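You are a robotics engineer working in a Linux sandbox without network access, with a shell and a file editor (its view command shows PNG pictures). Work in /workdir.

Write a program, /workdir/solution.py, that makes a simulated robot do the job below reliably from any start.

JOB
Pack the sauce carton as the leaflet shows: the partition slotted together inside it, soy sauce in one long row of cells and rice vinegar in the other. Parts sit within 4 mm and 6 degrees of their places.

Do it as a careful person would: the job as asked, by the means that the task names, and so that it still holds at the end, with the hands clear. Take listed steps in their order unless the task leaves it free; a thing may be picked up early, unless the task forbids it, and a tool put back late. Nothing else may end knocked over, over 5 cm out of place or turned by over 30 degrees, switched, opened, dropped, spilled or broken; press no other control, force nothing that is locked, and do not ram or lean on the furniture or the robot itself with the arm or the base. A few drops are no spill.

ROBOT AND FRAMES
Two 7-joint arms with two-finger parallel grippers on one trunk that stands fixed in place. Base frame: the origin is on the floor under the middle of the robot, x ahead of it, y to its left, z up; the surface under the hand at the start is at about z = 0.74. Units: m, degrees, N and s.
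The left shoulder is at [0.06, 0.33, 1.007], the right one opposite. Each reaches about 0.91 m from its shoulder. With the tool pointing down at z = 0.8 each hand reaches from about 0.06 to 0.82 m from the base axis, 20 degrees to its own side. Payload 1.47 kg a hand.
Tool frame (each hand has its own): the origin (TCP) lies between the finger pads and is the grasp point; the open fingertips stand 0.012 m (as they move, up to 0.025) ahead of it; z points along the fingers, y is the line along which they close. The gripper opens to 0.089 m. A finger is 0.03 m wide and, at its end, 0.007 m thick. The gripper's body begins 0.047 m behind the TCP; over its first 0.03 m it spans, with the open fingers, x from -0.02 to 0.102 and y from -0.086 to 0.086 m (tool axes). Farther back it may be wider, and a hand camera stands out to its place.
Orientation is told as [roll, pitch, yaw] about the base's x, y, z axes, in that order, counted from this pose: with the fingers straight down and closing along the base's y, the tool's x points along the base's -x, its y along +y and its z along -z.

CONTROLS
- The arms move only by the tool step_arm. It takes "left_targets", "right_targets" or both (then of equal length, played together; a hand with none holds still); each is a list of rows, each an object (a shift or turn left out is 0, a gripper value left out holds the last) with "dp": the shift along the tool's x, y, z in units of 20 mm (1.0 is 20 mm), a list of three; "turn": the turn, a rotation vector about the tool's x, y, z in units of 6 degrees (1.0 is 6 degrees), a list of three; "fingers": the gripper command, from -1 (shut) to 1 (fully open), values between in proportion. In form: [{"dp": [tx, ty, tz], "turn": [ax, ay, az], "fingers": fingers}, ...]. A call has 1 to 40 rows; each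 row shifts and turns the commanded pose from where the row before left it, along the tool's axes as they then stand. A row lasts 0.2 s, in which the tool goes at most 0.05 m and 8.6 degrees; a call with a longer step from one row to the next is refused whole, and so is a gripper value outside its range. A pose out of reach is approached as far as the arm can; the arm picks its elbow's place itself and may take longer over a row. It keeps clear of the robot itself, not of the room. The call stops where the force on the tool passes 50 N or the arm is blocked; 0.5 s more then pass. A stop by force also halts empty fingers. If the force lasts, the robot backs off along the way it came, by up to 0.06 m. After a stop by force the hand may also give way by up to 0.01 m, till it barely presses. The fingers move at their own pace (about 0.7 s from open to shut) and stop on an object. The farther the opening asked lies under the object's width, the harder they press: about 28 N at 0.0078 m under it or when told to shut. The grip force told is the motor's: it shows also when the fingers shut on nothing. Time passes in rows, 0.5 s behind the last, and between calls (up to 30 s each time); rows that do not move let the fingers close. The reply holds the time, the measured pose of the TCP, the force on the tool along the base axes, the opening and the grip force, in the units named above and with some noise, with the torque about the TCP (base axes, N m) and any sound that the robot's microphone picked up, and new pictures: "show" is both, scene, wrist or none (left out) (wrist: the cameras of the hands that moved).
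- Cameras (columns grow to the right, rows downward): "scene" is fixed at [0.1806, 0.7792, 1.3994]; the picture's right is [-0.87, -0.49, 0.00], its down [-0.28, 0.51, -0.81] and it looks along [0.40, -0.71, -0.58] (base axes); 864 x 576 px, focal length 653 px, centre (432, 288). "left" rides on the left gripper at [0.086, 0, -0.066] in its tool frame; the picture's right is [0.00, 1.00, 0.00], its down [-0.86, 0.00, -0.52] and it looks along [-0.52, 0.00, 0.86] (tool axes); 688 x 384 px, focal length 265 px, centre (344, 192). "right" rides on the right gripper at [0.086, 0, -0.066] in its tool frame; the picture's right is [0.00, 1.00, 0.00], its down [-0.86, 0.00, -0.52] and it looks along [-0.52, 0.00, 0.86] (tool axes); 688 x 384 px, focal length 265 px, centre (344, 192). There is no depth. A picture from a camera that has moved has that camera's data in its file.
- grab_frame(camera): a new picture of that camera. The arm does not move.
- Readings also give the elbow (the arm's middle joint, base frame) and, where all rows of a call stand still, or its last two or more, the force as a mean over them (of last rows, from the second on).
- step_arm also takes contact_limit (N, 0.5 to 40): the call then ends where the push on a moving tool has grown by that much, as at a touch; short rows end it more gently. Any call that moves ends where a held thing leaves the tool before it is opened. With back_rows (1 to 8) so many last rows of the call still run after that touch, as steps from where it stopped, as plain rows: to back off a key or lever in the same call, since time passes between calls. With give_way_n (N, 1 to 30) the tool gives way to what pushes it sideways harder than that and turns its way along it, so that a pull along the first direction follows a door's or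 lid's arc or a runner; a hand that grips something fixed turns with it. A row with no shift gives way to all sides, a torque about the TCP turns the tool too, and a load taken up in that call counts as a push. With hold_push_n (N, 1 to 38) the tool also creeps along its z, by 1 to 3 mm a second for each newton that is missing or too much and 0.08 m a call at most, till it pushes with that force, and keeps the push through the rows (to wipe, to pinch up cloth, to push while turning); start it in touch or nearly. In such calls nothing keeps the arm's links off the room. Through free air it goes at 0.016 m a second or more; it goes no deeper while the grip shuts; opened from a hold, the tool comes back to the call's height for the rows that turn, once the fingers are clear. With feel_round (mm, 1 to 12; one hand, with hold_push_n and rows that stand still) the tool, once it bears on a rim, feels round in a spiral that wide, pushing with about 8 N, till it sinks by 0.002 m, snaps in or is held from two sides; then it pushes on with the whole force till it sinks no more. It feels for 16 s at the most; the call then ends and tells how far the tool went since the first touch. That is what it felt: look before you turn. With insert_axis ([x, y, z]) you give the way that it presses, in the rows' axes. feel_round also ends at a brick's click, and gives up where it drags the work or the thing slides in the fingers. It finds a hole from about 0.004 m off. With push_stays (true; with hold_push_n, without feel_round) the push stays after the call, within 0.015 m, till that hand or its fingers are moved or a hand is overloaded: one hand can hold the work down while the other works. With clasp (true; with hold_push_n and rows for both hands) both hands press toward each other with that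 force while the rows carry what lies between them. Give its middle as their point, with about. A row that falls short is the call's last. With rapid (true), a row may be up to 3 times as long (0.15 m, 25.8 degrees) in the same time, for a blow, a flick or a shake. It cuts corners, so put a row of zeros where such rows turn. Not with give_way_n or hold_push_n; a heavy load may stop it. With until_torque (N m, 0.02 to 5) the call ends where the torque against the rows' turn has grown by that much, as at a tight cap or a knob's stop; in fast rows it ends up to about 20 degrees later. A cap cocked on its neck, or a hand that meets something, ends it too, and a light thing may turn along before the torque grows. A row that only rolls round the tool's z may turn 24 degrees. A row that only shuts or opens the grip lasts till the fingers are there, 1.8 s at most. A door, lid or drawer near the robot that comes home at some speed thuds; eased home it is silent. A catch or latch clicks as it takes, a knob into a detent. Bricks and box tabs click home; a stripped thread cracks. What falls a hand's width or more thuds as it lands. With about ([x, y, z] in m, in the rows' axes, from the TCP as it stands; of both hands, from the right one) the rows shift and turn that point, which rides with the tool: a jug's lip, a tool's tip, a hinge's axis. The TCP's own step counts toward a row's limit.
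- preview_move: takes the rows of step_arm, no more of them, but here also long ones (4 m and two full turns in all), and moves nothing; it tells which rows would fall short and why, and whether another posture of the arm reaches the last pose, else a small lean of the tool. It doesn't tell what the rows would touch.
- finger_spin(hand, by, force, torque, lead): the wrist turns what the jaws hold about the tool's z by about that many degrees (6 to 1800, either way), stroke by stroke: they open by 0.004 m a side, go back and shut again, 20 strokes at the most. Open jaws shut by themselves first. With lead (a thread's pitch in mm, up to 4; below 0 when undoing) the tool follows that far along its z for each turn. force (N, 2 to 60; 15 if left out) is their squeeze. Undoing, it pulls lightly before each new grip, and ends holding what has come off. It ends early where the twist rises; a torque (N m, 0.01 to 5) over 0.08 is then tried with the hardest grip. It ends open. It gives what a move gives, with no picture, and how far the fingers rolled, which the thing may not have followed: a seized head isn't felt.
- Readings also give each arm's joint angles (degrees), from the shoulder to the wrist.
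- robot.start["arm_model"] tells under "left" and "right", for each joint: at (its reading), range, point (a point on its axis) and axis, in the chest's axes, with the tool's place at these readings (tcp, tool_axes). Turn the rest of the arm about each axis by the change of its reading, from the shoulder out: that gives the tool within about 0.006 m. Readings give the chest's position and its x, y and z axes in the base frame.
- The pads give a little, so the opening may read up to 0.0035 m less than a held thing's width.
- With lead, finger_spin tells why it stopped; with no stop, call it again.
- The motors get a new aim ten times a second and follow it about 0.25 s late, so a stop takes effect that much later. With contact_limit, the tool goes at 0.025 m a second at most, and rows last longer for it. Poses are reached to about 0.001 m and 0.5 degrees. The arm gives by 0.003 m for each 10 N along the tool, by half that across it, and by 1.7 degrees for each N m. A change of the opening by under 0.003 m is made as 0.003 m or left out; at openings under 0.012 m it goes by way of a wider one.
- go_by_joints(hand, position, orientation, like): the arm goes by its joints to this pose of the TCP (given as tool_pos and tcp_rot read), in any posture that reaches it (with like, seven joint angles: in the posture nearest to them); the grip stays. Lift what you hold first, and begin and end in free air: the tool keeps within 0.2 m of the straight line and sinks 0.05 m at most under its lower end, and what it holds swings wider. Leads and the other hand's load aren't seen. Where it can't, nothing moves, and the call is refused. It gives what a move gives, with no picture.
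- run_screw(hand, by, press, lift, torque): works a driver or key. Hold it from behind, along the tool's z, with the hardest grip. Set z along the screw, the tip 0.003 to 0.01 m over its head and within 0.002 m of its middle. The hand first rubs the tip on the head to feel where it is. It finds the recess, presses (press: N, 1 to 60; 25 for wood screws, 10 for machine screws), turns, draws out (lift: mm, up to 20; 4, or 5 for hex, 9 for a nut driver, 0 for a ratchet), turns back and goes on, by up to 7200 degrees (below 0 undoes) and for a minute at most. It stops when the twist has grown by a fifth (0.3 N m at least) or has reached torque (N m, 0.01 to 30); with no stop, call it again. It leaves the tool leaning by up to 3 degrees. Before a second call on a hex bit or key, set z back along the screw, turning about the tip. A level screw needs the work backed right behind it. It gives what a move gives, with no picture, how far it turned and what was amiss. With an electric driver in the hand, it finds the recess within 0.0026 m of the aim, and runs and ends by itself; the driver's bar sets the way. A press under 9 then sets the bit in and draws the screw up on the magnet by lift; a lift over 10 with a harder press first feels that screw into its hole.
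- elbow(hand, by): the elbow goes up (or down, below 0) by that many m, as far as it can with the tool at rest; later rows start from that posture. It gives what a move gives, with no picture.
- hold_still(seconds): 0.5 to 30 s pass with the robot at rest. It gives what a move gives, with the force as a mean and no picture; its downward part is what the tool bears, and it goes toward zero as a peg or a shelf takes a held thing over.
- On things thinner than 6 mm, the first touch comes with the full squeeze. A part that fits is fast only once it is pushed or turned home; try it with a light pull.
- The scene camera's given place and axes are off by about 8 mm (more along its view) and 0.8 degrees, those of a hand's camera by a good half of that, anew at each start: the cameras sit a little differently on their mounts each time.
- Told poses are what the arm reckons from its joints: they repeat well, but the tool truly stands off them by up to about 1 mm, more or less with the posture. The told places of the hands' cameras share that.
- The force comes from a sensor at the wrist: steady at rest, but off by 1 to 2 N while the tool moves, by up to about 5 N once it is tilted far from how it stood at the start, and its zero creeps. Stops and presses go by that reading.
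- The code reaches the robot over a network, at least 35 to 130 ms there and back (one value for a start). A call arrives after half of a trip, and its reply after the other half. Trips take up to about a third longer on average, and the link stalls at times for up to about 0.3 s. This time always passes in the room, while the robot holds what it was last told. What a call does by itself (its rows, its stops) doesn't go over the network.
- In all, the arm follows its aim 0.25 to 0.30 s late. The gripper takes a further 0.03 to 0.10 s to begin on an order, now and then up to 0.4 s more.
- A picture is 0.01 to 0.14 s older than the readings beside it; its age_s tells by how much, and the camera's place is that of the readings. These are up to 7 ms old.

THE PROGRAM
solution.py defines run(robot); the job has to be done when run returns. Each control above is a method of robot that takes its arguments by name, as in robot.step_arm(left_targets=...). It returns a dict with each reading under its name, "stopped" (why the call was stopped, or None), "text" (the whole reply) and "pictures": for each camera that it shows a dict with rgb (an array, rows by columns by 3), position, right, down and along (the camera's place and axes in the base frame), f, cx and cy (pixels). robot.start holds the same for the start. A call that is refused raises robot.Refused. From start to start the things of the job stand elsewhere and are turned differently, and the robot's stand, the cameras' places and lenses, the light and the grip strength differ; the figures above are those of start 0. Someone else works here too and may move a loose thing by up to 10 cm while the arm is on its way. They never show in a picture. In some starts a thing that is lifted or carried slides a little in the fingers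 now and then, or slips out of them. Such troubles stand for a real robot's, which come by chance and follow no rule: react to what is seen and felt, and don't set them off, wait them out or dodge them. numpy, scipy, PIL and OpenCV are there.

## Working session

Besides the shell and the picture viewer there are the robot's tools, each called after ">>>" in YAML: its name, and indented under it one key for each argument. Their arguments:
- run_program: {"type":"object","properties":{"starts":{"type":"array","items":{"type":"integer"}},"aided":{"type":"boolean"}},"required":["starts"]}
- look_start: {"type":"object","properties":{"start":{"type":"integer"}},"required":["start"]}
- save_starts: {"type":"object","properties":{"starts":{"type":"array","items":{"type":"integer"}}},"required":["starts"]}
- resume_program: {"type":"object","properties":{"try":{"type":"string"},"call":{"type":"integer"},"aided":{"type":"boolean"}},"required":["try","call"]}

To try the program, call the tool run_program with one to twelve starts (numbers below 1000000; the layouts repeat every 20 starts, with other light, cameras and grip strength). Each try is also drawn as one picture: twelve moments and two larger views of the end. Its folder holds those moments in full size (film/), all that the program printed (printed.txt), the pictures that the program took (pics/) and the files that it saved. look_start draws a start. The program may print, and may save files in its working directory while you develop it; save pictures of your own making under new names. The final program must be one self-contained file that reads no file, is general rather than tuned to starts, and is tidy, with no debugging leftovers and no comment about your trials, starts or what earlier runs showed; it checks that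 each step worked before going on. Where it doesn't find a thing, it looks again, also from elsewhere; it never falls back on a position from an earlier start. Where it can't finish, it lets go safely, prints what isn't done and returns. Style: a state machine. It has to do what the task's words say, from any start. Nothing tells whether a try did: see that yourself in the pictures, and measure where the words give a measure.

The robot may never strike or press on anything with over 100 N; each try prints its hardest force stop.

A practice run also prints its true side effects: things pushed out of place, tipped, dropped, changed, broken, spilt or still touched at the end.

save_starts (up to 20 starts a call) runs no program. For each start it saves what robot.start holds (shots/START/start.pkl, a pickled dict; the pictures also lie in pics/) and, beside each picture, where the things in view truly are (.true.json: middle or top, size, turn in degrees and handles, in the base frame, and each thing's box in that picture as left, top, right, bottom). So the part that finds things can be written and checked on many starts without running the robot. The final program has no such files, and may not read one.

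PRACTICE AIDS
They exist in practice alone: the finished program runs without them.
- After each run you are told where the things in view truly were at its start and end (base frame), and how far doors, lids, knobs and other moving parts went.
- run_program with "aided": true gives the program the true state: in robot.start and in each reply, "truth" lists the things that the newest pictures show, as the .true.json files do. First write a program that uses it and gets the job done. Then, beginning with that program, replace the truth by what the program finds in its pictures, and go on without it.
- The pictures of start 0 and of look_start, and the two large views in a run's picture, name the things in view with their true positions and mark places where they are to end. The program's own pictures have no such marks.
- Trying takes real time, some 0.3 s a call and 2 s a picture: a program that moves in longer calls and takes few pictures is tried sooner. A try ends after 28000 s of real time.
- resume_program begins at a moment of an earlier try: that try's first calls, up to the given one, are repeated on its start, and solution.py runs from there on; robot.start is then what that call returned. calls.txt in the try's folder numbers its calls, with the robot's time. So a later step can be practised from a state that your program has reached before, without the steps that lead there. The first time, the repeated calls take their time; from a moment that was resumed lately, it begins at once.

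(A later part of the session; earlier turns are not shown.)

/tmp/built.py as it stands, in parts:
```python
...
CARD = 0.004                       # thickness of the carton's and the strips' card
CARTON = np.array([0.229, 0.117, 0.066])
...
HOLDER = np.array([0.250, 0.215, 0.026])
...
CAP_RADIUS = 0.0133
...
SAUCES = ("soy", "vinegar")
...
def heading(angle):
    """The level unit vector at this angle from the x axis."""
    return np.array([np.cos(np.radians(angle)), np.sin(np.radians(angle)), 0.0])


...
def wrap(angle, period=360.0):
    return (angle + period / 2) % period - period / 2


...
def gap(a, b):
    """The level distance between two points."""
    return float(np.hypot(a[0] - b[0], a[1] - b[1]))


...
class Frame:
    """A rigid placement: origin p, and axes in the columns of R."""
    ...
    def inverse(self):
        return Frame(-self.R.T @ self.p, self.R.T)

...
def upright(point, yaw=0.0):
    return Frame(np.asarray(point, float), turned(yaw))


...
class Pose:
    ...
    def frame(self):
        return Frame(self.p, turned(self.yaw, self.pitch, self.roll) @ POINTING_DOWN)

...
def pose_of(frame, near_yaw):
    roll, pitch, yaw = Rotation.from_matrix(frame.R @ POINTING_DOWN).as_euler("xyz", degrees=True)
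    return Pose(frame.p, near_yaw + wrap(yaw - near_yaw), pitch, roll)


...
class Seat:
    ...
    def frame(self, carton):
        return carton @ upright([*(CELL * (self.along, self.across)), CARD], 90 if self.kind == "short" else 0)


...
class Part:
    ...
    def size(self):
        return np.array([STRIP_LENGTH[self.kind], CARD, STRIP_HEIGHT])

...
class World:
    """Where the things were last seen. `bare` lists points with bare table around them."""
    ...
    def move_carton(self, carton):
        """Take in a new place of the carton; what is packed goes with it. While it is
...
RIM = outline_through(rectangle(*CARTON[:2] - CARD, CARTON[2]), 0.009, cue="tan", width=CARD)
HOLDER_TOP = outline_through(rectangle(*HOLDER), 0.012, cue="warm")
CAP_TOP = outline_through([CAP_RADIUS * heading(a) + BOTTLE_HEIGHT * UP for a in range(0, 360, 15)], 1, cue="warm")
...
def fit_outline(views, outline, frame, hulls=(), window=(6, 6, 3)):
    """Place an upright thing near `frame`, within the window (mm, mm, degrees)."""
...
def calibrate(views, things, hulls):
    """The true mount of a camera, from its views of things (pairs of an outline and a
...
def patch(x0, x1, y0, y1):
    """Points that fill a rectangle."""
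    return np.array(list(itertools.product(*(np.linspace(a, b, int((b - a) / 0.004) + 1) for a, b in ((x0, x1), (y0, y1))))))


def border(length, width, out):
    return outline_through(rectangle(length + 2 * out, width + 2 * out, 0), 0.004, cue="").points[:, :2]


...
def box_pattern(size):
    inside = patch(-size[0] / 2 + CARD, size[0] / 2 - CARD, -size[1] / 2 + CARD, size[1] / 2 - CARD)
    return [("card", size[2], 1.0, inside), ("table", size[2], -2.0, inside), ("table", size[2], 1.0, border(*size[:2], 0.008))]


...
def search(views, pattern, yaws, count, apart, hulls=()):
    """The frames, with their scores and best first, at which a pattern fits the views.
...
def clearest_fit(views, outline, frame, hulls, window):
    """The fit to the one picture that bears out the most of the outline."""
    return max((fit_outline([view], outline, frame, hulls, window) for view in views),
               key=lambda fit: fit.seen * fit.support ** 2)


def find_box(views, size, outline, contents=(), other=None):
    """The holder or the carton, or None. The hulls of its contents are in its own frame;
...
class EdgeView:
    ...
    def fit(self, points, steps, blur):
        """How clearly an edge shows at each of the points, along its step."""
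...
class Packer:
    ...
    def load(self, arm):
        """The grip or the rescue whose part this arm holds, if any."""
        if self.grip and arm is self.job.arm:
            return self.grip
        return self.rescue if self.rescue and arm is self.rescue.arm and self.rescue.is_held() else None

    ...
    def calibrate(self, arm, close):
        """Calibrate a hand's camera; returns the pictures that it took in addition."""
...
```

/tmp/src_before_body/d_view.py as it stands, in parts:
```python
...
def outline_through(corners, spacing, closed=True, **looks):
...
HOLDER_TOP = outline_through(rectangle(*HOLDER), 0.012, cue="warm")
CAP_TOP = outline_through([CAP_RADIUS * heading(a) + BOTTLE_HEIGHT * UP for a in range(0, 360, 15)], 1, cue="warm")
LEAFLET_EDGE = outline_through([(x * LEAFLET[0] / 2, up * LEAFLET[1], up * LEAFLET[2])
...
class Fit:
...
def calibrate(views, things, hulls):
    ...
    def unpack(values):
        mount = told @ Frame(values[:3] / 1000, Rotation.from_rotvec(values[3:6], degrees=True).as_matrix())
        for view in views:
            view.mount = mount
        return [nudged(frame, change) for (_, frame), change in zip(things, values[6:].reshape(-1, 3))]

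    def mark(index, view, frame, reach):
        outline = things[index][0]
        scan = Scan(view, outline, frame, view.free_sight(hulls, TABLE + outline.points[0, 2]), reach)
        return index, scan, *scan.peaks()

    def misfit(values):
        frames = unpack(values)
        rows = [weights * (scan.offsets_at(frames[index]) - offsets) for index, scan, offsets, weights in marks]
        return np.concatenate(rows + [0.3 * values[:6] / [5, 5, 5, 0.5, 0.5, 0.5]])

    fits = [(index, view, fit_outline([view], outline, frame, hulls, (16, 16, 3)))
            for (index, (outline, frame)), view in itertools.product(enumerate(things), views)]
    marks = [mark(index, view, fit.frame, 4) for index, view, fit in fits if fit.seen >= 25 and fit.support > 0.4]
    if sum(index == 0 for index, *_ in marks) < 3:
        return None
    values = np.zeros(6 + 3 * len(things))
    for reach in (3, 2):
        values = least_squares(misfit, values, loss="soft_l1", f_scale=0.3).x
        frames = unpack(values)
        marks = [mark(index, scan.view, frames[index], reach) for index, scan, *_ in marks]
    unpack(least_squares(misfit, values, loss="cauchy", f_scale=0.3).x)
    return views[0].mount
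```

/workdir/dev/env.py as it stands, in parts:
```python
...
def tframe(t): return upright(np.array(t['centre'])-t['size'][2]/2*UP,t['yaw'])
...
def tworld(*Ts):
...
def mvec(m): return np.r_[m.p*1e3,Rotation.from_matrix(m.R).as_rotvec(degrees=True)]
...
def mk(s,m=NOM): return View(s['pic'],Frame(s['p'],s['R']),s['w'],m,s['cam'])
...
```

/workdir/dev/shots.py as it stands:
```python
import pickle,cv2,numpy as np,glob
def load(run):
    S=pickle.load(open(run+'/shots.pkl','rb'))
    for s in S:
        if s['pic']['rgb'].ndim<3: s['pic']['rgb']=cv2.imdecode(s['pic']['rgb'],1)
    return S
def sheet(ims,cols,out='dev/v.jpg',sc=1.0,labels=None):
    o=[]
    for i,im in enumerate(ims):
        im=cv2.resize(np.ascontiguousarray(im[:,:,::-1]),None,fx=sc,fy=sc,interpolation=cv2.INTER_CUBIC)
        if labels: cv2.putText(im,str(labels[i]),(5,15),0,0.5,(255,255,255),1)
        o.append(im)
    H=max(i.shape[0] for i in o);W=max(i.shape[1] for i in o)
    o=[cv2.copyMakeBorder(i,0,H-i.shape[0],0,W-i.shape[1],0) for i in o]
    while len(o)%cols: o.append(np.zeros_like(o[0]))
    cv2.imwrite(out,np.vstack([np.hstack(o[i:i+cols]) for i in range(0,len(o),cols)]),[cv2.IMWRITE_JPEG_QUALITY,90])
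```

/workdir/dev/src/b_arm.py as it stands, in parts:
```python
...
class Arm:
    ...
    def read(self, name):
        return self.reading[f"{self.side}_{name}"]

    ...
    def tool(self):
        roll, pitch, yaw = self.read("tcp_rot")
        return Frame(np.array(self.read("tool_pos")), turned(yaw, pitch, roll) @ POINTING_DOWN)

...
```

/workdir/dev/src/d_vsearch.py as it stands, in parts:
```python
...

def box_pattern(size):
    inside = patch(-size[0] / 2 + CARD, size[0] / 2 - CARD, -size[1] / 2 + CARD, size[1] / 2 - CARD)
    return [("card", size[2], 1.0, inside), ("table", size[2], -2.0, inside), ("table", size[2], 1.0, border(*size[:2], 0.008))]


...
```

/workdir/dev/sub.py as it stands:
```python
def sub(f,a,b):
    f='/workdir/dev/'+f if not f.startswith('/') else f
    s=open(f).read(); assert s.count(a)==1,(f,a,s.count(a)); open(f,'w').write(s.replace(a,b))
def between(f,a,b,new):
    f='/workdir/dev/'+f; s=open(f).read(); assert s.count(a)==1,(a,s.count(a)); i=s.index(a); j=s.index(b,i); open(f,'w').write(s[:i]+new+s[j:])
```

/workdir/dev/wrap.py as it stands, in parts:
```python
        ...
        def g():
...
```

View /workdir/dev/v.jpg

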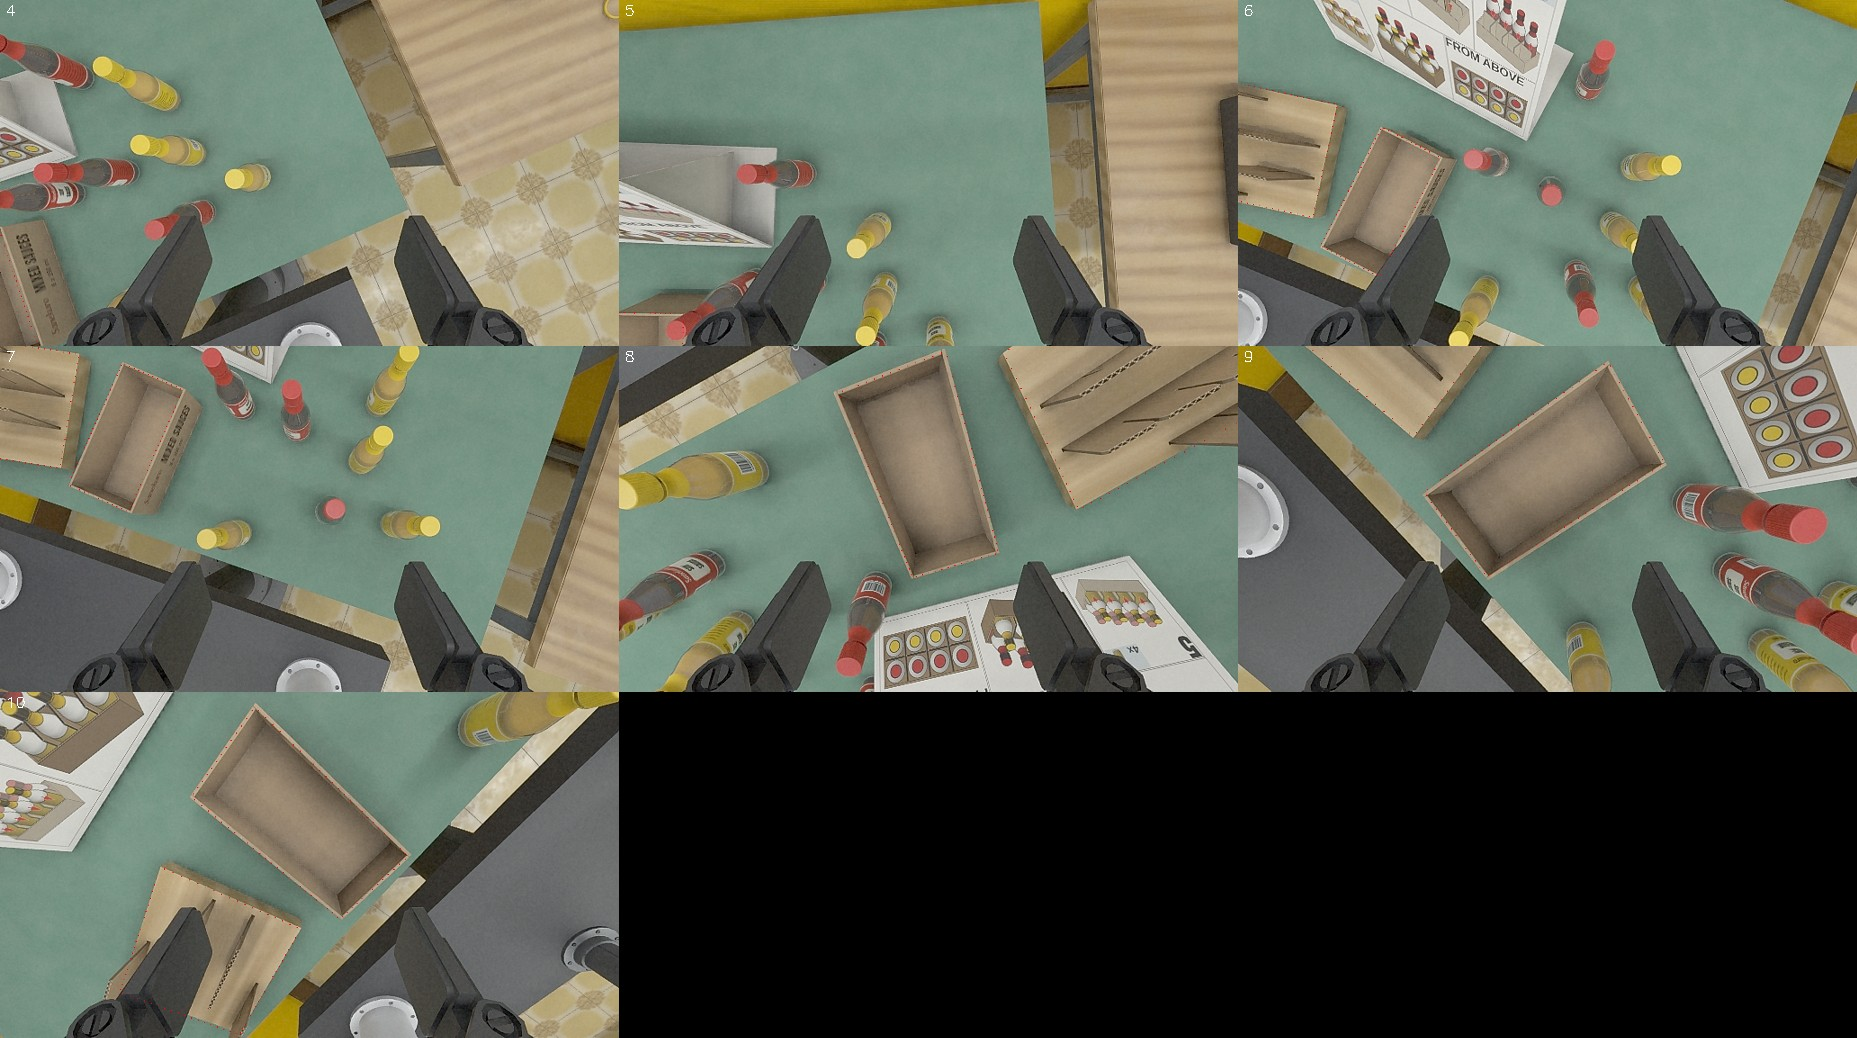

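```bash
cd /workdir; cat > /tmp/t36.py <<'E'
exec(open('/workdir/dev/env.py').read())
for run in sorted(glob.glob('runs/03[26]_*')):
    S=pickle.load(open(run+'/shots.pkl','rb')); out=[]
    for cam in('left','right'):
        told=Frame(*[s for s in S if s['cam']==cam][0]['mount']); M=Frame(*[s for s in S if s['cam']==cam][-1]['mount']); E=[]
        for i,s in enumerate(S[:130]):
            tag=s['tag'].split()
            if s['cam']==cam and len(tag)>1 and tag[0] in('pick','check') and tag[1] in SAUCES and s['w']>0.04:
                s['pic']['rgb']=cv2.imdecode(s['pic']['rgb'],1); v=mk(s,M)
                T=[t for t in s['truth'] if 'bottle' in t['name']]
                t=min(T,key=lambda t:gap(t['centre'],v.tool.p))
                if gap(t['centre'],v.tool.p)>0.02 or t['tilt']>1 or pose_of(v.tool,0).pitch>10: continue
                f=upright(tframe(t).p); fit=fit_outline([v],CAP_TOP,f,(),(18,18,0)); E.append(v.tool.R.T@(fit.frame.p-f.p)*1e3)
        out.append(f"{np.round(mvec(told.inverse()@M),1)} "+(f"err {np.round(np.mean(E,0)[:2],1)}" if len(E)>2 else ''))
    print(run[5:],' | '.join(out))
E
python3 /tmp/t36.py; sed -n 1,200p dev/src/b_arm.py
```

```text
032_start140 [ 0.8 -4.4  8.8  0.2 -0.1  0.1]  | [-2.3  2.6 -3.5 -0.1 -0.1 -0.3] err [ 0.1 -0. ]
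032_start141 [-0.1 -4.9  7.3 -0.1  0.2 -0.1]  | [-0.8 -2.4  4.9  0.1 -0.3 -0.1] err [0.5 0.1]
032_start142 [-0.1 -0.9  5.9 -0.3  0.1  0.1]  | [ 4.3  0.1 -4.3  0.6 -0.   0.1] err [-0.2  0.1]
032_start143 [-0.3  2.5 -6.9 -0.3 -0.6 -0. ]  | [ 2.6  3.3 -0.7  0.2  0.2  0.1] 
032_start144 [-2.5 -0.1 -2.   0.1  0.5  0.1]  | [-1.9  2.7  2.  -0.3 -0.1  0.4] err [-0.3  0.1]
032_start145 [-3.6  4.6 -4.2  0.   0.  -0.4]  | [ 2.7 -4.9  5.1  0.2 -0.3  0.3] err [ 0.7 -1.1]
032_start146 [ 1.6  4.7 -5.8 -0.2  0.2  0.2]  | [  6.    2.4 -14.    0.    0.5   0.6] err [-0.3  1.3]
032_start147 [ 6.3  1.2 -1.1  0.2  0.2 -0.1]  | [ 0.9 -2.8 -1.1 -0.4 -0.2 -0.1] err [ 0.5 -0. ]
032_start148 [ 0.  -5.   6.5  0.2 -0.1  0.1]  | [-1.5  0.8 -2.9  0.3  0.1  0.1] err [-0.9 -0. ]
032_start149 [  2.2   2.3 -14.3  -0.3   0.1   0.1]  | [ 3.1  1.9  2.6 -0.4 -0.  -0.3] err [0. 0.]
032_start150 [ 2.2  2.1 -2.7 -0.2  0.2  0.1]  | [-4.9  1.6  1.2 -0.   0.6  0.3] err [-0.2  0.3]
032_start151 [-0.5  3.   7.9 -0.4 -0.  -0.2]  | [-4.2 -6.8 -1.   0.6  0.3 -0.5] err [-0.2  0.2]
036_start200 [ 0.7  3.4 -0.9  0.2 -0.2  0.2]  | [-3.2  2.9 -1.9 -0.1 -0.1  0.4] err [-0.1 -0. ]
036_start201 [-2.   5.9  0.8 -0.1 -0.1 -0.1]  | [ 0.3 -0.7 -2.2  0.2 -0.4  0.1] err [-0.3 -0. ]
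036_start202 [-1.2  0.1 -3.   0.4 -0.3 -0.1]  | [-3.8  2.6  3.4 -0.5 -0.4  0.4] err [ 0.4 -0. ]
036_start203 [ 3.4 -0.3  8.5 -0.3  0.1 -0.1]  | [ 1.2 -4.   9.5  0.1 -0.5  0. ] err [ 0.5 -0.9]
036_start204 [-1.7 -5.8 -1.7 -0.1  0.4 -0.3]  | [-3.1 -6.5  4.5  0.5 -0.2 -0. ] err [-0.4  0.4]
036_start205 [-3.9  1.8  7.3 -0.1  0.1 -0. ]  | [-0.9  5.  -2.7  0.1 -0.   0.1] 
036_start206 [-4.   0.5 -2.6 -0.  -0.1 -0.2]  | [  4.9   0.9 -12.6   0.2   0.3   0.2] err [-0.2  1. ]
036_start207 [-2.4  0.6 -5.8  0.2 -0.1 -0.3]  | [ 1.3 -0.6  5.8 -0.6 -0.1  0.2] err [0.3 0.4]
036_start208 [ 1.8  2.3 -8.5 -0.2  0.7  0.2]  | [ 0.1 -0.2 10.6  0.8 -0.1 -0.2] err [ 0.4 -0.8]
036_start209 [ 3.5  0.8 -4.1  0.5 -0.2  0.1]  | [ 2.9 -4.1  3.2 -0.2 -0.7 -0.4] err [0.7 0.4]
036_start210 [ -0.1  -2.2 -10.3   0.1  -0.3  -0.3]  | [ 6.5  5.4 -0.   0.6 -0.5  0.2] err [-2.6  2.2]
036_start211 [ 3.   0.1 -2.1 -0.1  0.2 -0. ]  | [-3.4 -1.1 -2.5 -0.1  0.1  0.5] err [0.3 0.1]
# ----------------------------------------------------------------------------------
# Arms
# ----------------------------------------------------------------------------------
class Arm:
    """One arm: what it can reach, and moves that check where they ended."""

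    MAX_ROWS = 40
    WIND_MARGIN = 20.0

    def __init__(self, robot, side):
        self.robot, self.side = robot, side
        self.sign = 1.0 if side == "left" else -1.0
        model = robot.start["arm_model"][side]
        joints = np.array(model["point"])
        axis = np.array(model["axis"][6])
        lever = np.array(model["tcp"]) - joints[5]
        self.shoulder = joints[0] + robot.start["chest position"]
        self.upper_arm, self.forearm = np.linalg.norm(joints[3] - joints[1]), np.linalg.norm(joints[4] - joints[3])
        self.tool_length = abs(lever @ axis)
        self.wrist_offset = np.linalg.norm(np.cross(lever, axis))
        self.reading = robot.start
        start = self.tool
        self.aim = pose_of(start, self.yaw_for(start.p, self.read("joint angles")[6] + 180.0))
        self.mount = start.inverse() @ told_camera(robot.start["pictures"][side])
        self.calibrated = False

    def read(self, name):
        return self.reading[f"{self.side}_{name}"]

    @property
    def tool(self):
        roll, pitch, yaw = self.read("tcp_rot")
        return Frame(np.array(self.read("tool_pos")), turned(yaw, pitch, roll) @ POINTING_DOWN)

    @property
    def pose(self):
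        return pose_of(self.tool, self.aim.yaw)

    @property
    def opening(self):
        return self.read("width")

    # The wind is the hand's yaw counted from the wrist's end stop, where the camera
    # faces the shoulder; at 180 the camera is on the far side.
    def yaw_for(self, point, wind):
        return bearing(point - self.shoulder) + self.sign * wind

    def wind(self, pose):
        return self.sign * (pose.yaw - bearing(pose.p - self.shoulder))

    def unwound(self, pose):
        """The same pose with the yaw at which the wrist can take it."""
        return replace(pose, yaw=self.yaw_for(pose.p, self.wind(pose) % 360.0))

    def slack(self, pose):
        """How much farther the arm could stretch in this pose; below 0 it can't take it."""
        if not self.WIND_MARGIN <= self.wind(pose) <= 360.0 - self.WIND_MARGIN:
            return -1.0
        axis = pose.frame.R[:, 2]
        root = pose.p - self.tool_length * axis - self.shoulder
        along = root @ axis
        wrist = np.hypot(along, np.linalg.norm(root - along * axis) - self.wrist_offset)
        if wrist < 0.17 or gap(root, (0, 0)) < 0.16:
            return -1.0
        # With the elbow on top, the wrist must not bend straight up: it would twist to its stop on the way.
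        droop = np.arccos(min(1.0, (wrist ** 2 + self.forearm ** 2 - self.upper_arm ** 2) / (2 * wrist * self.forearm)))
        _, sideways, upward = axis @ turned(bearing(root), np.degrees(droop - np.arctan2(root[2], gap(root, (0, 0)))))
        if upward > 0.6 * abs(sideways) - 0.1:
            return -1.0
        return self.upper_arm + self.forearm - 0.008 - wrist

    def rows(self, poses, step, turn):
        rows, last = [], self.aim.frame
        for pose in waypoints([self.aim, *poses], step, turn):
            change = last.inverse() @ pose.frame
            spin = Rotation.from_matrix(change.R).as_rotvec(degrees=True)
            rows.append(({"dp": list(change.p / 0.02), "turn": list(spin / 6.0)}, pose))
            last = pose.frame
        return rows

    def send(self, rows, **options):
        self.reading = self.robot.step_arm(**{f"{self.side}_targets": rows}, **options)
        return self.reading["stopped"]

    def go(self, *poses, speed=0.2, opening=None, touch=None):
        """Move through the poses. With `touch` (N), stop at a push that strong and
        return True. Any other stop, or a miss of the last pose, is a setback."""
        rows = self.rows(poses, speed * 0.2, 8.0)
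        if opening is not None:
            rows[0][0]["fingers"] = 2 * opening / FULL_OPENING - 1
        options = {"contact_limit": touch} if touch else {}
        for first in range(0, len(rows), self.MAX_ROWS):
            batch = rows[first:first + self.MAX_ROWS]
            stopped = self.send([row for row, _ in batch], **options)
            path = [self.aim] + [pose for _, pose in batch]
            nearest = min(path, key=self.miss)
            if touch and stopped and "as much as was asked" in stopped:
                self.aim = replace(nearest, p=self.tool.p)
                return True
            self.aim = path[-1]
            if stopped or self.miss(self.aim) > 0.003:
                stopped = stopped or self.send([{}, {}])
                # Rows count from the commanded pose, and that is where the hand is unless something holds it back.
                if stopped or np.linalg.norm(self.read("ft_force")) < 8:
                    self.aim = pose_of(self.tool, nearest.yaw)
            if stopped or self.miss(path[-1]) > 0.007:
                raise Setback(f"the {self.side} arm did not get to its pose" + (f": {stopped}" if stopped else ""))
        return False

    def miss(self, pose):
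        """How far the hand is from a pose, with a turn counted at 0.1 m from the tool."""
        tool, wanted = self.tool, pose.frame
        return np.linalg.norm(tool.p - wanted.p) + 0.07 * np.linalg.norm(tool.R - wanted.R)

    def corrected(self, pose):
        """The aim that makes up for the arm's present sag on the way to a near pose."""
        now, aim = self.pose, self.aim
        return Pose(pose.p + aim.p - now.p, pose.yaw + aim.yaw - now.yaw,
                    pose.pitch + aim.pitch - now.pitch, pose.roll + aim.roll - now.roll)

    def settle(self, pose):
        """Go to a near pose, and once more by what the readings say is still missing."""
        self.go(self.corrected(pose), speed=0.1)
        if self.miss(pose) > 0.0004:
            self.go(self.corrected(pose), speed=0.1)

    def set_fingers(self, opening):
        """Open or shut the fingers, and wait until they are at rest."""
        self.send([{"fingers": 2 * opening / FULL_OPENING - 1}])
        for _ in range(3):
            before = self.opening
            if abs(before - opening) < 0.002 or self.read("grasp_force") > 10:
                break
            self.send([{}])
        if self.reading["stopped"]:
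            self.aim = self.pose

    def wait(self, seconds):
        self.reading = self.robot.hold_still(seconds=seconds)

    def look(self):
        self.send([{}], show="wrist")
        return View(self.reading["pictures"][self.side], self.tool, self.opening, self.mount, self.side)

    def rest_pose(self, pitch=0.0):
        """Out of the other arm's way and high over everything."""
        point = np.array([0.30, 0.50 * self.sign, 1.10])
        return Pose(point, self.yaw_for(point, 180), pitch)

    def straighten(self):
        """Go to the rest pose by the joints, into the posture with the elbow on top."""
        pose, joints = self.rest_pose(), self.read("joint angles")
        like = [-self.sign * bearing(pose.p - self.shoulder), joints[1], 0, joints[3], 0, joints[5], 0]
        self.reading = self.robot.go_by_joints(hand=self.side, position=list(pose.p),
                                               orientation=[0, 0, wrap(pose.yaw)], like=like)
        self.aim = pose if self.miss(pose) < 0.005 else pose_of(self.tool, pose.yaw)

    def is_twisted(self):
        """Whether the upper arm or the forearm has rolled nearly to its stop, or the wrist has flipped."""
        joints = self.read("joint angles")
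        return max(abs(joints[2]), abs(joints[4])) > 140 or joints[5] < 0

    def raise_elbow(self):
        """Keep the elbow on top: when it swings out, the shoulder joint runs to its stop."""
        wrist = self.tool.to_world(-self.tool_length * UP) - self.shoulder
        if abs((self.read("elbow") - self.shoulder) @ np.cross(UP, unit(at_height(wrist, 0)))) > 0.05:
            self.reading = self.robot.elbow(hand=self.side, by=0.2)
```

```bash
cd /workdir; cat > /tmp/t37.py <<'E'
exec(open('/workdir/dev/env.py').read())
run='runs/036_start210'
S=load(run); 
for i,s in enumerate(S[:16]):
    print(i,s['cam'],[(t['name'][:8],t['centre'],t['yaw']) for t in s['truth'] if 'carton' in t['name'] or 'holder' in t['name']],s['pic'].get('age_s'),np.round(s['pic']['f'],1))
W=tworld(*[s['truth'] for s in S[:16]])
cam='right'; told=Frame(*[s for s in S if s['cam']==cam][0]['mount']); M=Frame(*[s for s in S if s['cam']==cam][-1]['mount'])
def report(M):
  print('mount',np.round(mvec(told.inverse()@M),2))
  for i,s in enumerate(S):
    if s['cam']!=cam or i>66: continue
    v=mk(s,M); T=tworld(s['truth'])
    fs=[(fit_outline([v],o,f,T.hulls(),(6,6,3)),f) for o,f in((RIM,T.carton),(HOLDER_TOP,T.holder)) if f]
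    print(' ',i,s['tag'],[(f.seen,round(float(f.support),2),np.round((f.frame.p-g.p)[:2]*1e3,1).tolist(),round(wrap(f.frame.yaw-g.yaw),1)) for f,g in fs if f.seen>10])
report(M)
for hulls in ((),W.hulls()):
  m=calibrate([mk(s,told) for s in S[:16] if s['cam']==cam],[(RIM,W.carton),(HOLDER_TOP,W.holder)],hulls); print(np.round(mvec(told.inverse()@m),2))
report(m)
E
python3 /tmp/t37.py
```

```text
0 left [('open sau', [0.405, 0.112, 0.773], 175.0), ('strip ho', [0.399, 0.385, 0.753], -80.0)] 0.051 264.7
1 left [('open sau', [0.405, 0.112, 0.773], 175.0), ('strip ho', [0.399, 0.385, 0.753], -80.0)] 0.052 264.7
2 left [('open sau', [0.405, 0.112, 0.773], 175.0)] 0.033 264.7
3 left [('open sau', [0.405, 0.112, 0.773], 175.0), ('strip ho', [0.399, 0.385, 0.753], -80.0)] 0.031 264.7
4 right [('open sau', [0.405, 0.112, 0.773], 175.0), ('strip ho', [0.399, 0.385, 0.753], -80.0)] 0.037 264.7
5 right [('open sau', [0.405, 0.112, 0.773], 175.0), ('strip ho', [0.399, 0.385, 0.753], -80.0)] 0.053 264.7
6 right [('open sau', [0.405, 0.112, 0.773], 175.0), ('strip ho', [0.399, 0.385, 0.753], -80.0)] 0.053 264.7
7 right [('open sau', [0.405, 0.112, 0.773], 175.0), ('strip ho', [0.399, 0.385, 0.753], -80.0)] 0.051 264.7
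8 right [('open sau', [0.405, 0.112, 0.773], 175.0), ('strip ho', [0.399, 0.385, 0.753], -80.0)] 0.044 264.7
9 right [('open sau', [0.405, 0.112, 0.773], 175.0), ('strip ho', [0.399, 0.385, 0.753], -80.0)] 0.028 264.7
10 right [('open sau', [0.405, 0.112, 0.773], 175.0), ('strip ho', [0.399, 0.385, 0.753], -80.0)] 0.046 264.7
11 left [('open sau', [0.405, 0.112, 0.773], 175.0), ('strip ho', [0.399, 0.385, 0.753], -80.0)] 0.05 264.7
12 left [('open sau', [0.405, 0.112, 0.773], 175.0), ('strip ho', [0.399, 0.385, 0.753], -80.0)] 0.044 264.7
13 left [('open sau', [0.405, 0.112, 0.773], 175.0), ('strip ho', [0.399, 0.385, 0.753], -80.0)] 0.031 264.7
14 left [('open sau', [0.405, 0.112, 0.773], 175.0), ('strip ho', [0.399, 0.385, 0.753], -80.0)] 0.028 264.7
15 left [('open sau', [0.405, 0.112, 0.773], 175.0), ('strip ho', [0.399, 0.385, 0.753], -80.0)] 0.04 264.7
mount [ 6.48  5.38 -0.03  0.62 -0.45  0.24]
  4 survey [(16, 1.0, [-0.5, -6.0], 0.7)]
  5 survey []
  6 survey [(56, 1.0, [-0.9, -1.7], 0.6), (46, 1.0, [-1.4, -0.3], 0.3)]
  7 survey [(76, 1.0, [0.3, -2.8], 0.5), (33, 1.0, [0.2, -1.5], 0.3)]
  8 examine [(76, 1.0, [-0.8, -1.5], 0.3), (30, 1.0, [-2.0, -2.4], -0.3)]
  9 examine [(76, 1.0, [-0.8, -1.8], 0.4), (23, 1.0, [-1.5, -0.8], 0.1)]
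  10 examine [(76, 1.0, [-0.4, -1.7], 0.4), (51, 0.9, [0.2, -1.5], 0.1)]
  56 pick soy [(63, 0.77, [-0.2, -2.1], 0.6)]
  57 pick soy [(37, 1.0, [-1.7, -2.6], 0.5)]
  58 carry soy [(62, 0.77, [-0.6, -2.2], 0.4)]
  59 carry soy [(43, 0.98, [0.7, -2.0], 0.3), (31, 1.0, [-0.6, -0.7], -0.1)]
  60 check soy [(53, 0.96, [-0.2, -2.0], 0.3), (26, 1.0, [-0.8, -0.6], -0.1)]
  61 pick soy [(38, 1.0, [-1.8, -1.7], 0.6)]
  62 pick soy [(20, 1.0, [-4.1, -1.5], 0.7)]
  63 carry soy [(35, 1.0, [-2.7, -1.9], 0.7)]
  64 carry soy [(45, 1.0, [0.2, -1.7], 0.2), (24, 1.0, [0.5, -0.5], -0.1)]
  65 check soy [(53, 0.91, [0.3, -2.7], 0.3), (22, 1.0, [-0.5, -1.4], 0.0)]
  66 pick soy []
[ 6.48  5.38 -0.03  0.62 -0.45  0.24]
[ 6.47  5.42 -0.03  0.63 -0.45  0.23]
mount [ 6.47  5.42 -0.03  0.63 -0.45  0.23]
  4 survey [(16, 1.0, [-0.5, -6.0], 0.8)]
  5 survey []
  6 survey [(56, 1.0, [-0.9, -1.7], 0.6), (46, 1.0, [-1.4, -0.3], 0.3)]
  7 survey [(76, 1.0, [0.3, -2.8], 0.5), (33, 1.0, [0.2, -1.5], 0.3)]
  8 examine [(76, 1.0, [-0.8, -1.5], 0.3), (30, 1.0, [-2.0, -2.4], -0.3)]
  9 examine [(76, 1.0, [-0.8, -1.8], 0.4), (23, 1.0, [-1.5, -0.8], 0.1)]
  10 examine [(76, 1.0, [-0.4, -1.7], 0.4), (51, 0.9, [0.2, -1.6], 0.1)]
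  56 pick soy [(63, 0.77, [-0.2, -2.1], 0.6)]
  57 pick soy [(37, 1.0, [-1.7, -2.7], 0.5)]
  58 carry soy [(62, 0.77, [-0.6, -2.2], 0.4)]
  59 carry soy [(43, 0.98, [0.7, -2.0], 0.3), (31, 1.0, [-0.6, -0.7], -0.1)]
  60 check soy [(53, 0.96, [-0.2, -2.0], 0.3), (26, 1.0, [-0.9, -0.6], -0.1)]
  61 pick soy [(38, 1.0, [-1.9, -1.7], 0.6)]
  62 pick soy [(20, 1.0, [-4.1, -1.5], 0.7)]
  63 carry soy [(35, 1.0, [-2.7, -1.9], 0.7)]
  64 carry soy [(45, 1.0, [0.2, -1.7], 0.2), (24, 1.0, [0.5, -0.5], -0.1)]
  65 check soy [(53, 0.91, [0.3, -2.7], 0.3), (22, 1.0, [-0.5, -1.4], 0.0)]
  66 pick soy []
```

```bash
cd /workdir; cat > /tmp/t38.py <<'E'
exec(open('/workdir/dev/env.py').read())
rng=np.random.default_rng(0)
for n in range(200,212,int(sys.argv[1])):
    run=f'runs/036_start{n}'; Sa=pickle.load(open(run+'/shots.pkl','rb')); k=next(i for i,s in enumerate(Sa) if s['tag'] not in('survey','examine')); S=Sa[:k]
    for s in S: s['pic']['rgb']=cv2.imdecode(s['pic']['rgb'],1)
    M={c:Frame(*[s for s in Sa if s['cam']==c][-1]['mount']) for c in('left','right')}; W=tworld(*[s['truth'] for s in S]); out=[]
    for dz in (-22,22):
        T={c:M[c]@Frame(np.array([*rng.normal(0,4,2),dz])/1000,Rotation.from_rotvec(rng.normal(0,0.35,3),degrees=True).as_matrix()) for c in M}
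        V=[mk(s,T[s['cam']]) for s in S]; sv=[v for v,s in zip(V,S) if s['tag']=='survey']
        h=find_box(sv,HOLDER,HOLDER_TOP); c=find_box(sv,CARTON,RIM,(),h)
        r=[f"h {h and round(gap(h.p,W.holder.p)*1e3)} c {c and round(gap(c.p,W.carton.p)*1e3)}"]
        if h and c:
            Wd=World(); Wd.holder=h; Wd.move_carton(c)
            for cam in M:
                m=calibrate([v for v in V if v.side==cam],[(RIM,c),(HOLDER_TOP,h)],Wd.hulls())
                r.append('None' if m is None else '%.1f'%(np.linalg.norm(mvec(M[cam].inverse()@m)[:3])))
        out.append(' '.join(r))
    print(n,' | '.join(out),flush=True)
E
python3 /tmp/t38.py 1
```

```text
200 h 5 c 4 0.0 0.0 | h 7 c None
201 h 2 c 9 0.1 0.3 | h 6 c None
202 h 8 c 20 0.1 0.4 | h 19 c 20 0.1 0.1
203 h 5 c 10 2.4 0.2 | h 11 c None
204 h 8 c 16 0.1 0.1 | h 18 c None
205 h 4 c 5 0.1 0.4 | h 1 c None
206 h 8 c 23 0.8 0.2 | h 13 c None
207 h 6 c 11 0.1 21.8 | h 11 c None
208 h 8 c 20 0.1 0.1 | h 3 c 13 0.1 0.1
209 h 8 c 16 0.1 24.6 | h 8 c None
210 h 3 c 19 0.6 9.7 | h 19 c 789 None None
211 h 6 c 15 0.1 0.2 | h 8 c 9 0.2 0.1
```

```bash
cd /workdir; python3 - <<'E'
exec(open('/workdir/dev/sub.py').read())
sub('src/d_view.py','''    fits = [(index, view, fit_outline([view], outline, frame, hulls, (16, 16, 3)))
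            for (index, (outline, frame)), view in itertools.product(enumerate(things), views)]
    marks = [mark(index, view, fit.frame, 4) for index, view, fit in fits if fit.seen >= 25 and fit.support > 0.4]
    if sum(index == 0 for index, *_ in marks) < 3:
        return None
    values = np.zeros(6 + 3 * len(things))
''','''    def first_marks(values):
        unpack(values)
        fits = [(index, view, fit_outline([view], outline, frame, hulls, (20, 20, 3)))
                for (index, (outline, frame)), view in itertools.product(enumerate(things), views)]
        good = [(index, view, fit) for index, view, fit in fits if fit.seen >= 25 and fit.support > 0.5]
        return sum(fit.seen * fit.support for *_, fit in good), [mark(index, view, fit.frame, 4) for index, view, fit in good]

    guesses = np.outer([0, -12, 12], np.eye(6 + 3 * len(things))[2])     # it is farthest off along its view
    (_, marks), values = max(zip(map(first_marks, guesses), guesses), key=lambda tried: tried[0][0])
    if sum(index == 0 for index, *_ in marks) < 3:
        unpack(guesses[0])
        return None
''')
sub('src/d_view.py','CAP_TOP = outline_through([CAP_RADIUS * heading(a)','CAP_TOP = outline_through([(CAP_RADIUS - 0.0001) * heading(a)')
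E
sed -i 's/for dz in (-22,22):/for dz,bad in ((-22,"left"),(22,"left"),(-22,"right"),(22,"right")):/; s/2),dz\])/2),dz if c==bad else rng.normal(0,6)])/' /tmp/t38.py; time python3 /tmp/t38.py 1
```

```text
200 h 10 c 9 0.3 0.1 | h 7 c None | h 4 c 5 0.0 0.3 | h 3 c 5 0.0 0.5
201 h 3 c 8 0.3 0.4 | h 10 c None | h 12 c 15 0.0 None | h 14 c None
202 h 3 c 4 0.0 0.3 | h 24 c 10 0.2 0.2 | h 2 c 1 0.0 0.4 | h 20 c 4 0.1 0.1
203 h 12 c 11 0.1 0.1 | h 13 c 9 0.2 0.0 | h 8 c 9 0.0 0.5 | h 19 c 14 0.1 1.3
204 h 5 c 4 0.1 0.0 | h 9 c 2 0.2 0.0 | h 7 c 8 0.2 None | h 23 c 14 0.0 9.9
205 h 6 c 6 0.4 0.0 | h 6 c 30 3.8 0.5 | h 4 c 8 0.1 0.5 | h 6 c 9 0.0 0.3
206 h 17 c 17 0.8 0.0 | h 10 c 6 0.5 0.5 | h 10 c 12 0.3 1.1 | h 7 c 7 0.7 0.9
207 h 10 c 9 0.1 0.0 | h 6 c 5 0.0 0.0 | h 7 c 4 0.3 0.2 | h 7 c 9 0.0 0.2
208 h 18 c 10 0.3 0.3 | h 4 c 4 0.3 0.1 | h 5 c 10 0.3 0.0 | h 2 c 2 0.1 0.6
209 h 6 c 27 None 0.3 | h 6 c 15 0.2 0.0 | h 11 c 15 0.1 0.3 | h 7 c 6 0.3 0.9
210 h 6 c 9 0.2 0.0 | h 16 c 10 0.3 0.0 | h 4 c 7 0.2 4.7 | h 7 c 5 0.3 0.0
211 h 6 c 5 0.3 0.1 | h 4 c None | h 2 c 6 0.1 0.8 | h 10 c 10 0.0 0.1
real	2m29.613s
user	3m31.278s
sys	0m1.056s
```

```bash
cd /workdir; grep -n "first_marks" dev/src/d_view.py; grep -n "CAP_TOP =" dev/src/d_view.py; cat > /tmp/t39.py <<'E'
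exec(open('/workdir/dev/env.py').read())
for run in sorted(glob.glob('runs/036_*'))+['runs/032_start146','runs/032_start149']:
    Sa=pickle.load(open(run+'/shots.pkl','rb')); S=Sa[:8]
    for s in S: s['pic']['rgb']=cv2.imdecode(s['pic']['rgb'],1)
    M={c:Frame(*[s for s in Sa if s['cam']==c][-1]['mount']) for c in('left','right')}; W=tworld(*[s['truth'] for s in S]); out=[]
    for dz in (None,0,15,22):
        V=[mk(s,Frame(*s['mount']) if dz is None else M[s['cam']]@Frame(np.array([0,0,dz/1000]),np.eye(3))) for s in S]; r=[]
        for frame,score in search(V,box_pattern(CARTON),range(0,180,4),4,0.08):
            if gap(frame.p,W.holder.p)<0.14: continue
            fit=clearest_fit(V,RIM,frame,[],(14,14,5)); r.append((gap(frame.p,W.carton.p)<0.04,score,fit.support,fit.seen))
        g=[x for x in r if x[0]]; b=[x for x in r if not x[0]]
        out.append(('%.2f+%.2f(%d)'%g[0][1:] if g else 'none')+(' vs %.2f+%.2f'%max(b,key=lambda x:x[1]+x[2])[1:3] if b else ''))
    print(run[-3:],' | '.join(out),flush=True)
E
python3 /tmp/t39.py
```

```text
257:    def first_marks(values):
265:    (_, marks), values = max(zip(map(first_marks, guesses), guesses), key=lambda tried: tried[0][0])
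118:CAP_TOP = outline_through([(CAP_RADIUS - 0.0001) * heading(a) + BOTTLE_HEIGHT * UP for a in range(0, 360, 15)], 1, cue="warm")
200 1.95+1.00(76) vs 1.19+0.73 | 1.96+1.00(76) vs 1.19+0.44 | 1.61+0.94(40) vs 1.20+0.47 | 1.37+0.70(58) vs 1.17+0.45
201 1.89+1.00(76) vs 1.21+0.33 | 1.96+1.00(76) vs 1.21+0.45 | 1.46+0.55(69) vs 1.19+0.46 | 1.19+0.62(70) vs 1.16+0.60
202 1.76+1.00(76) vs 1.04+0.36 | 1.93+1.00(76) vs 1.11+0.25 | 1.48+0.86(43) vs 1.13+0.23 | 1.28+0.50(76) vs 1.14+0.23
203 1.96+0.83(76) vs 1.14+0.74 | 1.97+1.00(76) vs 1.16+0.45 | 1.48+0.97(38) vs 1.13+0.48 | 1.21+1.00(37) vs 1.09+0.50
204 1.89+1.00(76) vs 1.16+0.47 | 1.96+1.00(76) vs 1.16+0.52 | 1.55+0.95(38) vs 1.16+0.53 | 1.29+0.92(38) vs 1.17+0.57
205 1.96+0.99(76) vs 1.10+0.22 | 1.96+1.00(76) vs 1.11+0.16 | 1.53+0.73(48) vs 1.08+0.23 | 1.30+0.74(47) vs 1.05+0.27
206 1.85+1.00(76) vs 1.23+0.48 | 1.94+1.00(76) vs 1.23+0.47 | 1.36+0.88(41) vs 1.23+0.61 | none vs 1.23+0.62
207 1.88+0.90(69) vs 1.21+0.59 | 1.97+1.00(76) vs 1.21+0.60 | 1.54+0.78(46) vs 1.20+0.46 | 1.28+0.62(76) vs 1.20+0.49
208 1.71+0.83(76) vs 1.16+0.24 | 1.97+1.00(76) vs 1.15+0.27 | 1.54+0.68(56) vs 1.13+0.30 | 1.29+0.74(59) vs 1.16+0.28
209 1.89+1.00(76) | 1.95+1.00(76) | 1.38+1.00(23) vs 0.99+0.44 | 1.07+0.58(76) vs 1.05+0.50
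210 1.89+1.00(76) vs 1.20+0.33 | 1.96+1.00(76) vs 1.22+0.41 | 1.40+0.71(53) vs 1.23+0.45 | none vs 1.12+0.76
211 1.78+1.00(76) vs 1.22+0.46 | 1.96+1.00(76) vs 1.23+0.51 | 1.40+0.82(44) vs 1.22+0.42 | none vs 1.22+0.40
146 1.61+0.83(76) vs 1.14+1.00 | 1.91+1.00(76) vs 1.14+1.00 | 1.24+0.84(44) vs 1.12+1.00 | none vs 1.13+1.00
149 1.65+0.96(76) vs 1.15+0.36 | 1.95+1.00(76) vs 1.16+0.31 | 1.43+0.65(57) vs 1.15+0.38 | none vs 1.13+0.58
```

```bash
cd /workdir; python3 - <<'E'
s=open('/tmp/t39.py').read()
s=s.replace("for run in sorted","""def box_pattern(size):
    def inside(m): return patch(-size[0] / 2 + m, size[0] / 2 - m, -size[1] / 2 + m, size[1] / 2 - m)
    return [("card", size[2], 1.0, inside(CARD)), ("table", size[2], -2.0, inside(0.014)), ("table", size[2], 1.0, border(*size[:2], 0.008))]
for run in sorted""",1).replace("' vs %.2f+%.2f'%max(b,key=lambda x:x[1]+x[2])[1:3]","' vs %.2f+%.2f(%d)'%max(b,key=lambda x:x[1]+x[2]*(x[3]>=20))[1:]")
exec(s)
E
```

```text
200 1.96+1.00(76) | 1.96+1.00(76) | 1.90+0.94(40) vs 1.20+0.46(49) | 1.74+0.92(39) vs 1.13+0.46(76)
201 1.95+1.00(76) vs 1.21+0.34(69) | 1.96+1.00(76) vs 1.21+0.38(48) | 1.85+0.54(73) vs 1.17+0.61(36) | 1.60+0.64(70) vs 1.17+0.60(36)
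202 1.90+1.00(76) vs 1.09+0.50(15) | 1.94+1.00(76) vs 1.12+0.23(57) | 1.82+0.86(43) vs 1.14+0.23(55) | 1.66+1.00(24) vs 1.14+0.23(55)
203 1.97+0.83(76) | 1.97+1.00(76) | 1.82+0.97(38) vs 1.14+0.48(48) | 1.58+1.00(37) vs 1.10+0.30(38)
204 1.95+1.00(76) | 1.96+1.00(76) | 1.89+0.95(38) vs 1.18+0.53(28) | 1.71+0.55(76) vs 1.19+0.57(28)
205 1.96+0.99(76) | 1.96+1.00(76) vs 1.11+0.16(76) | 1.86+0.73(48) vs 1.08+0.19(76) | 1.63+0.74(47) vs 1.06+0.27(36)
206 1.94+1.00(76) vs 1.23+0.48(46) | 1.96+1.00(76) vs 1.23+0.47(49) | 1.68+0.88(41) vs 1.18+0.62(23) | 1.32+0.86(42) vs 1.18+0.64(24)
207 1.95+0.90(69) vs 1.21+0.59(18) | 1.97+1.00(76) vs 1.21+0.60(18) | 1.84+0.78(46) vs 1.21+0.46(14) | 1.66+0.62(76) vs 1.21+0.49(35)
208 1.93+0.83(76) vs 1.15+0.47(76) | 1.97+1.00(76) vs 1.15+0.27(76) | 1.88+0.64(59) vs 1.13+0.30(76) | 1.74+0.74(59) vs 1.16+0.28(76)
209 1.93+1.00(76) | 1.96+1.00(76) | 1.79+1.00(23) vs 1.04+0.48(35) | 1.46+0.58(76) vs 1.06+0.44(23)
210 1.95+1.00(76) vs 1.20+0.33(76) | 1.96+1.00(76) | 1.77+0.71(53) vs 1.23+0.40(54) | 1.45+0.79(58) vs 1.22+0.88(17)
211 1.92+1.00(76) vs 1.23+0.45(39) | 1.96+1.00(76) vs 1.23+0.51(46) | 1.73+0.82(44) vs 1.23+0.43(34) | 1.40+0.86(42) vs 1.22+0.52(29)
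146 1.89+0.83(76) vs 1.23+0.60(52) | 1.95+1.00(76) | 1.60+0.84(44) vs 1.18+0.59(53) | 1.25+0.90(41) vs 1.24+0.59(52)
149 1.90+0.96(76) | 1.95+1.00(76) | 1.83+0.65(57) vs 1.16+0.32(76) | 1.54+0.63(57) vs 1.18+0.30(76)
```

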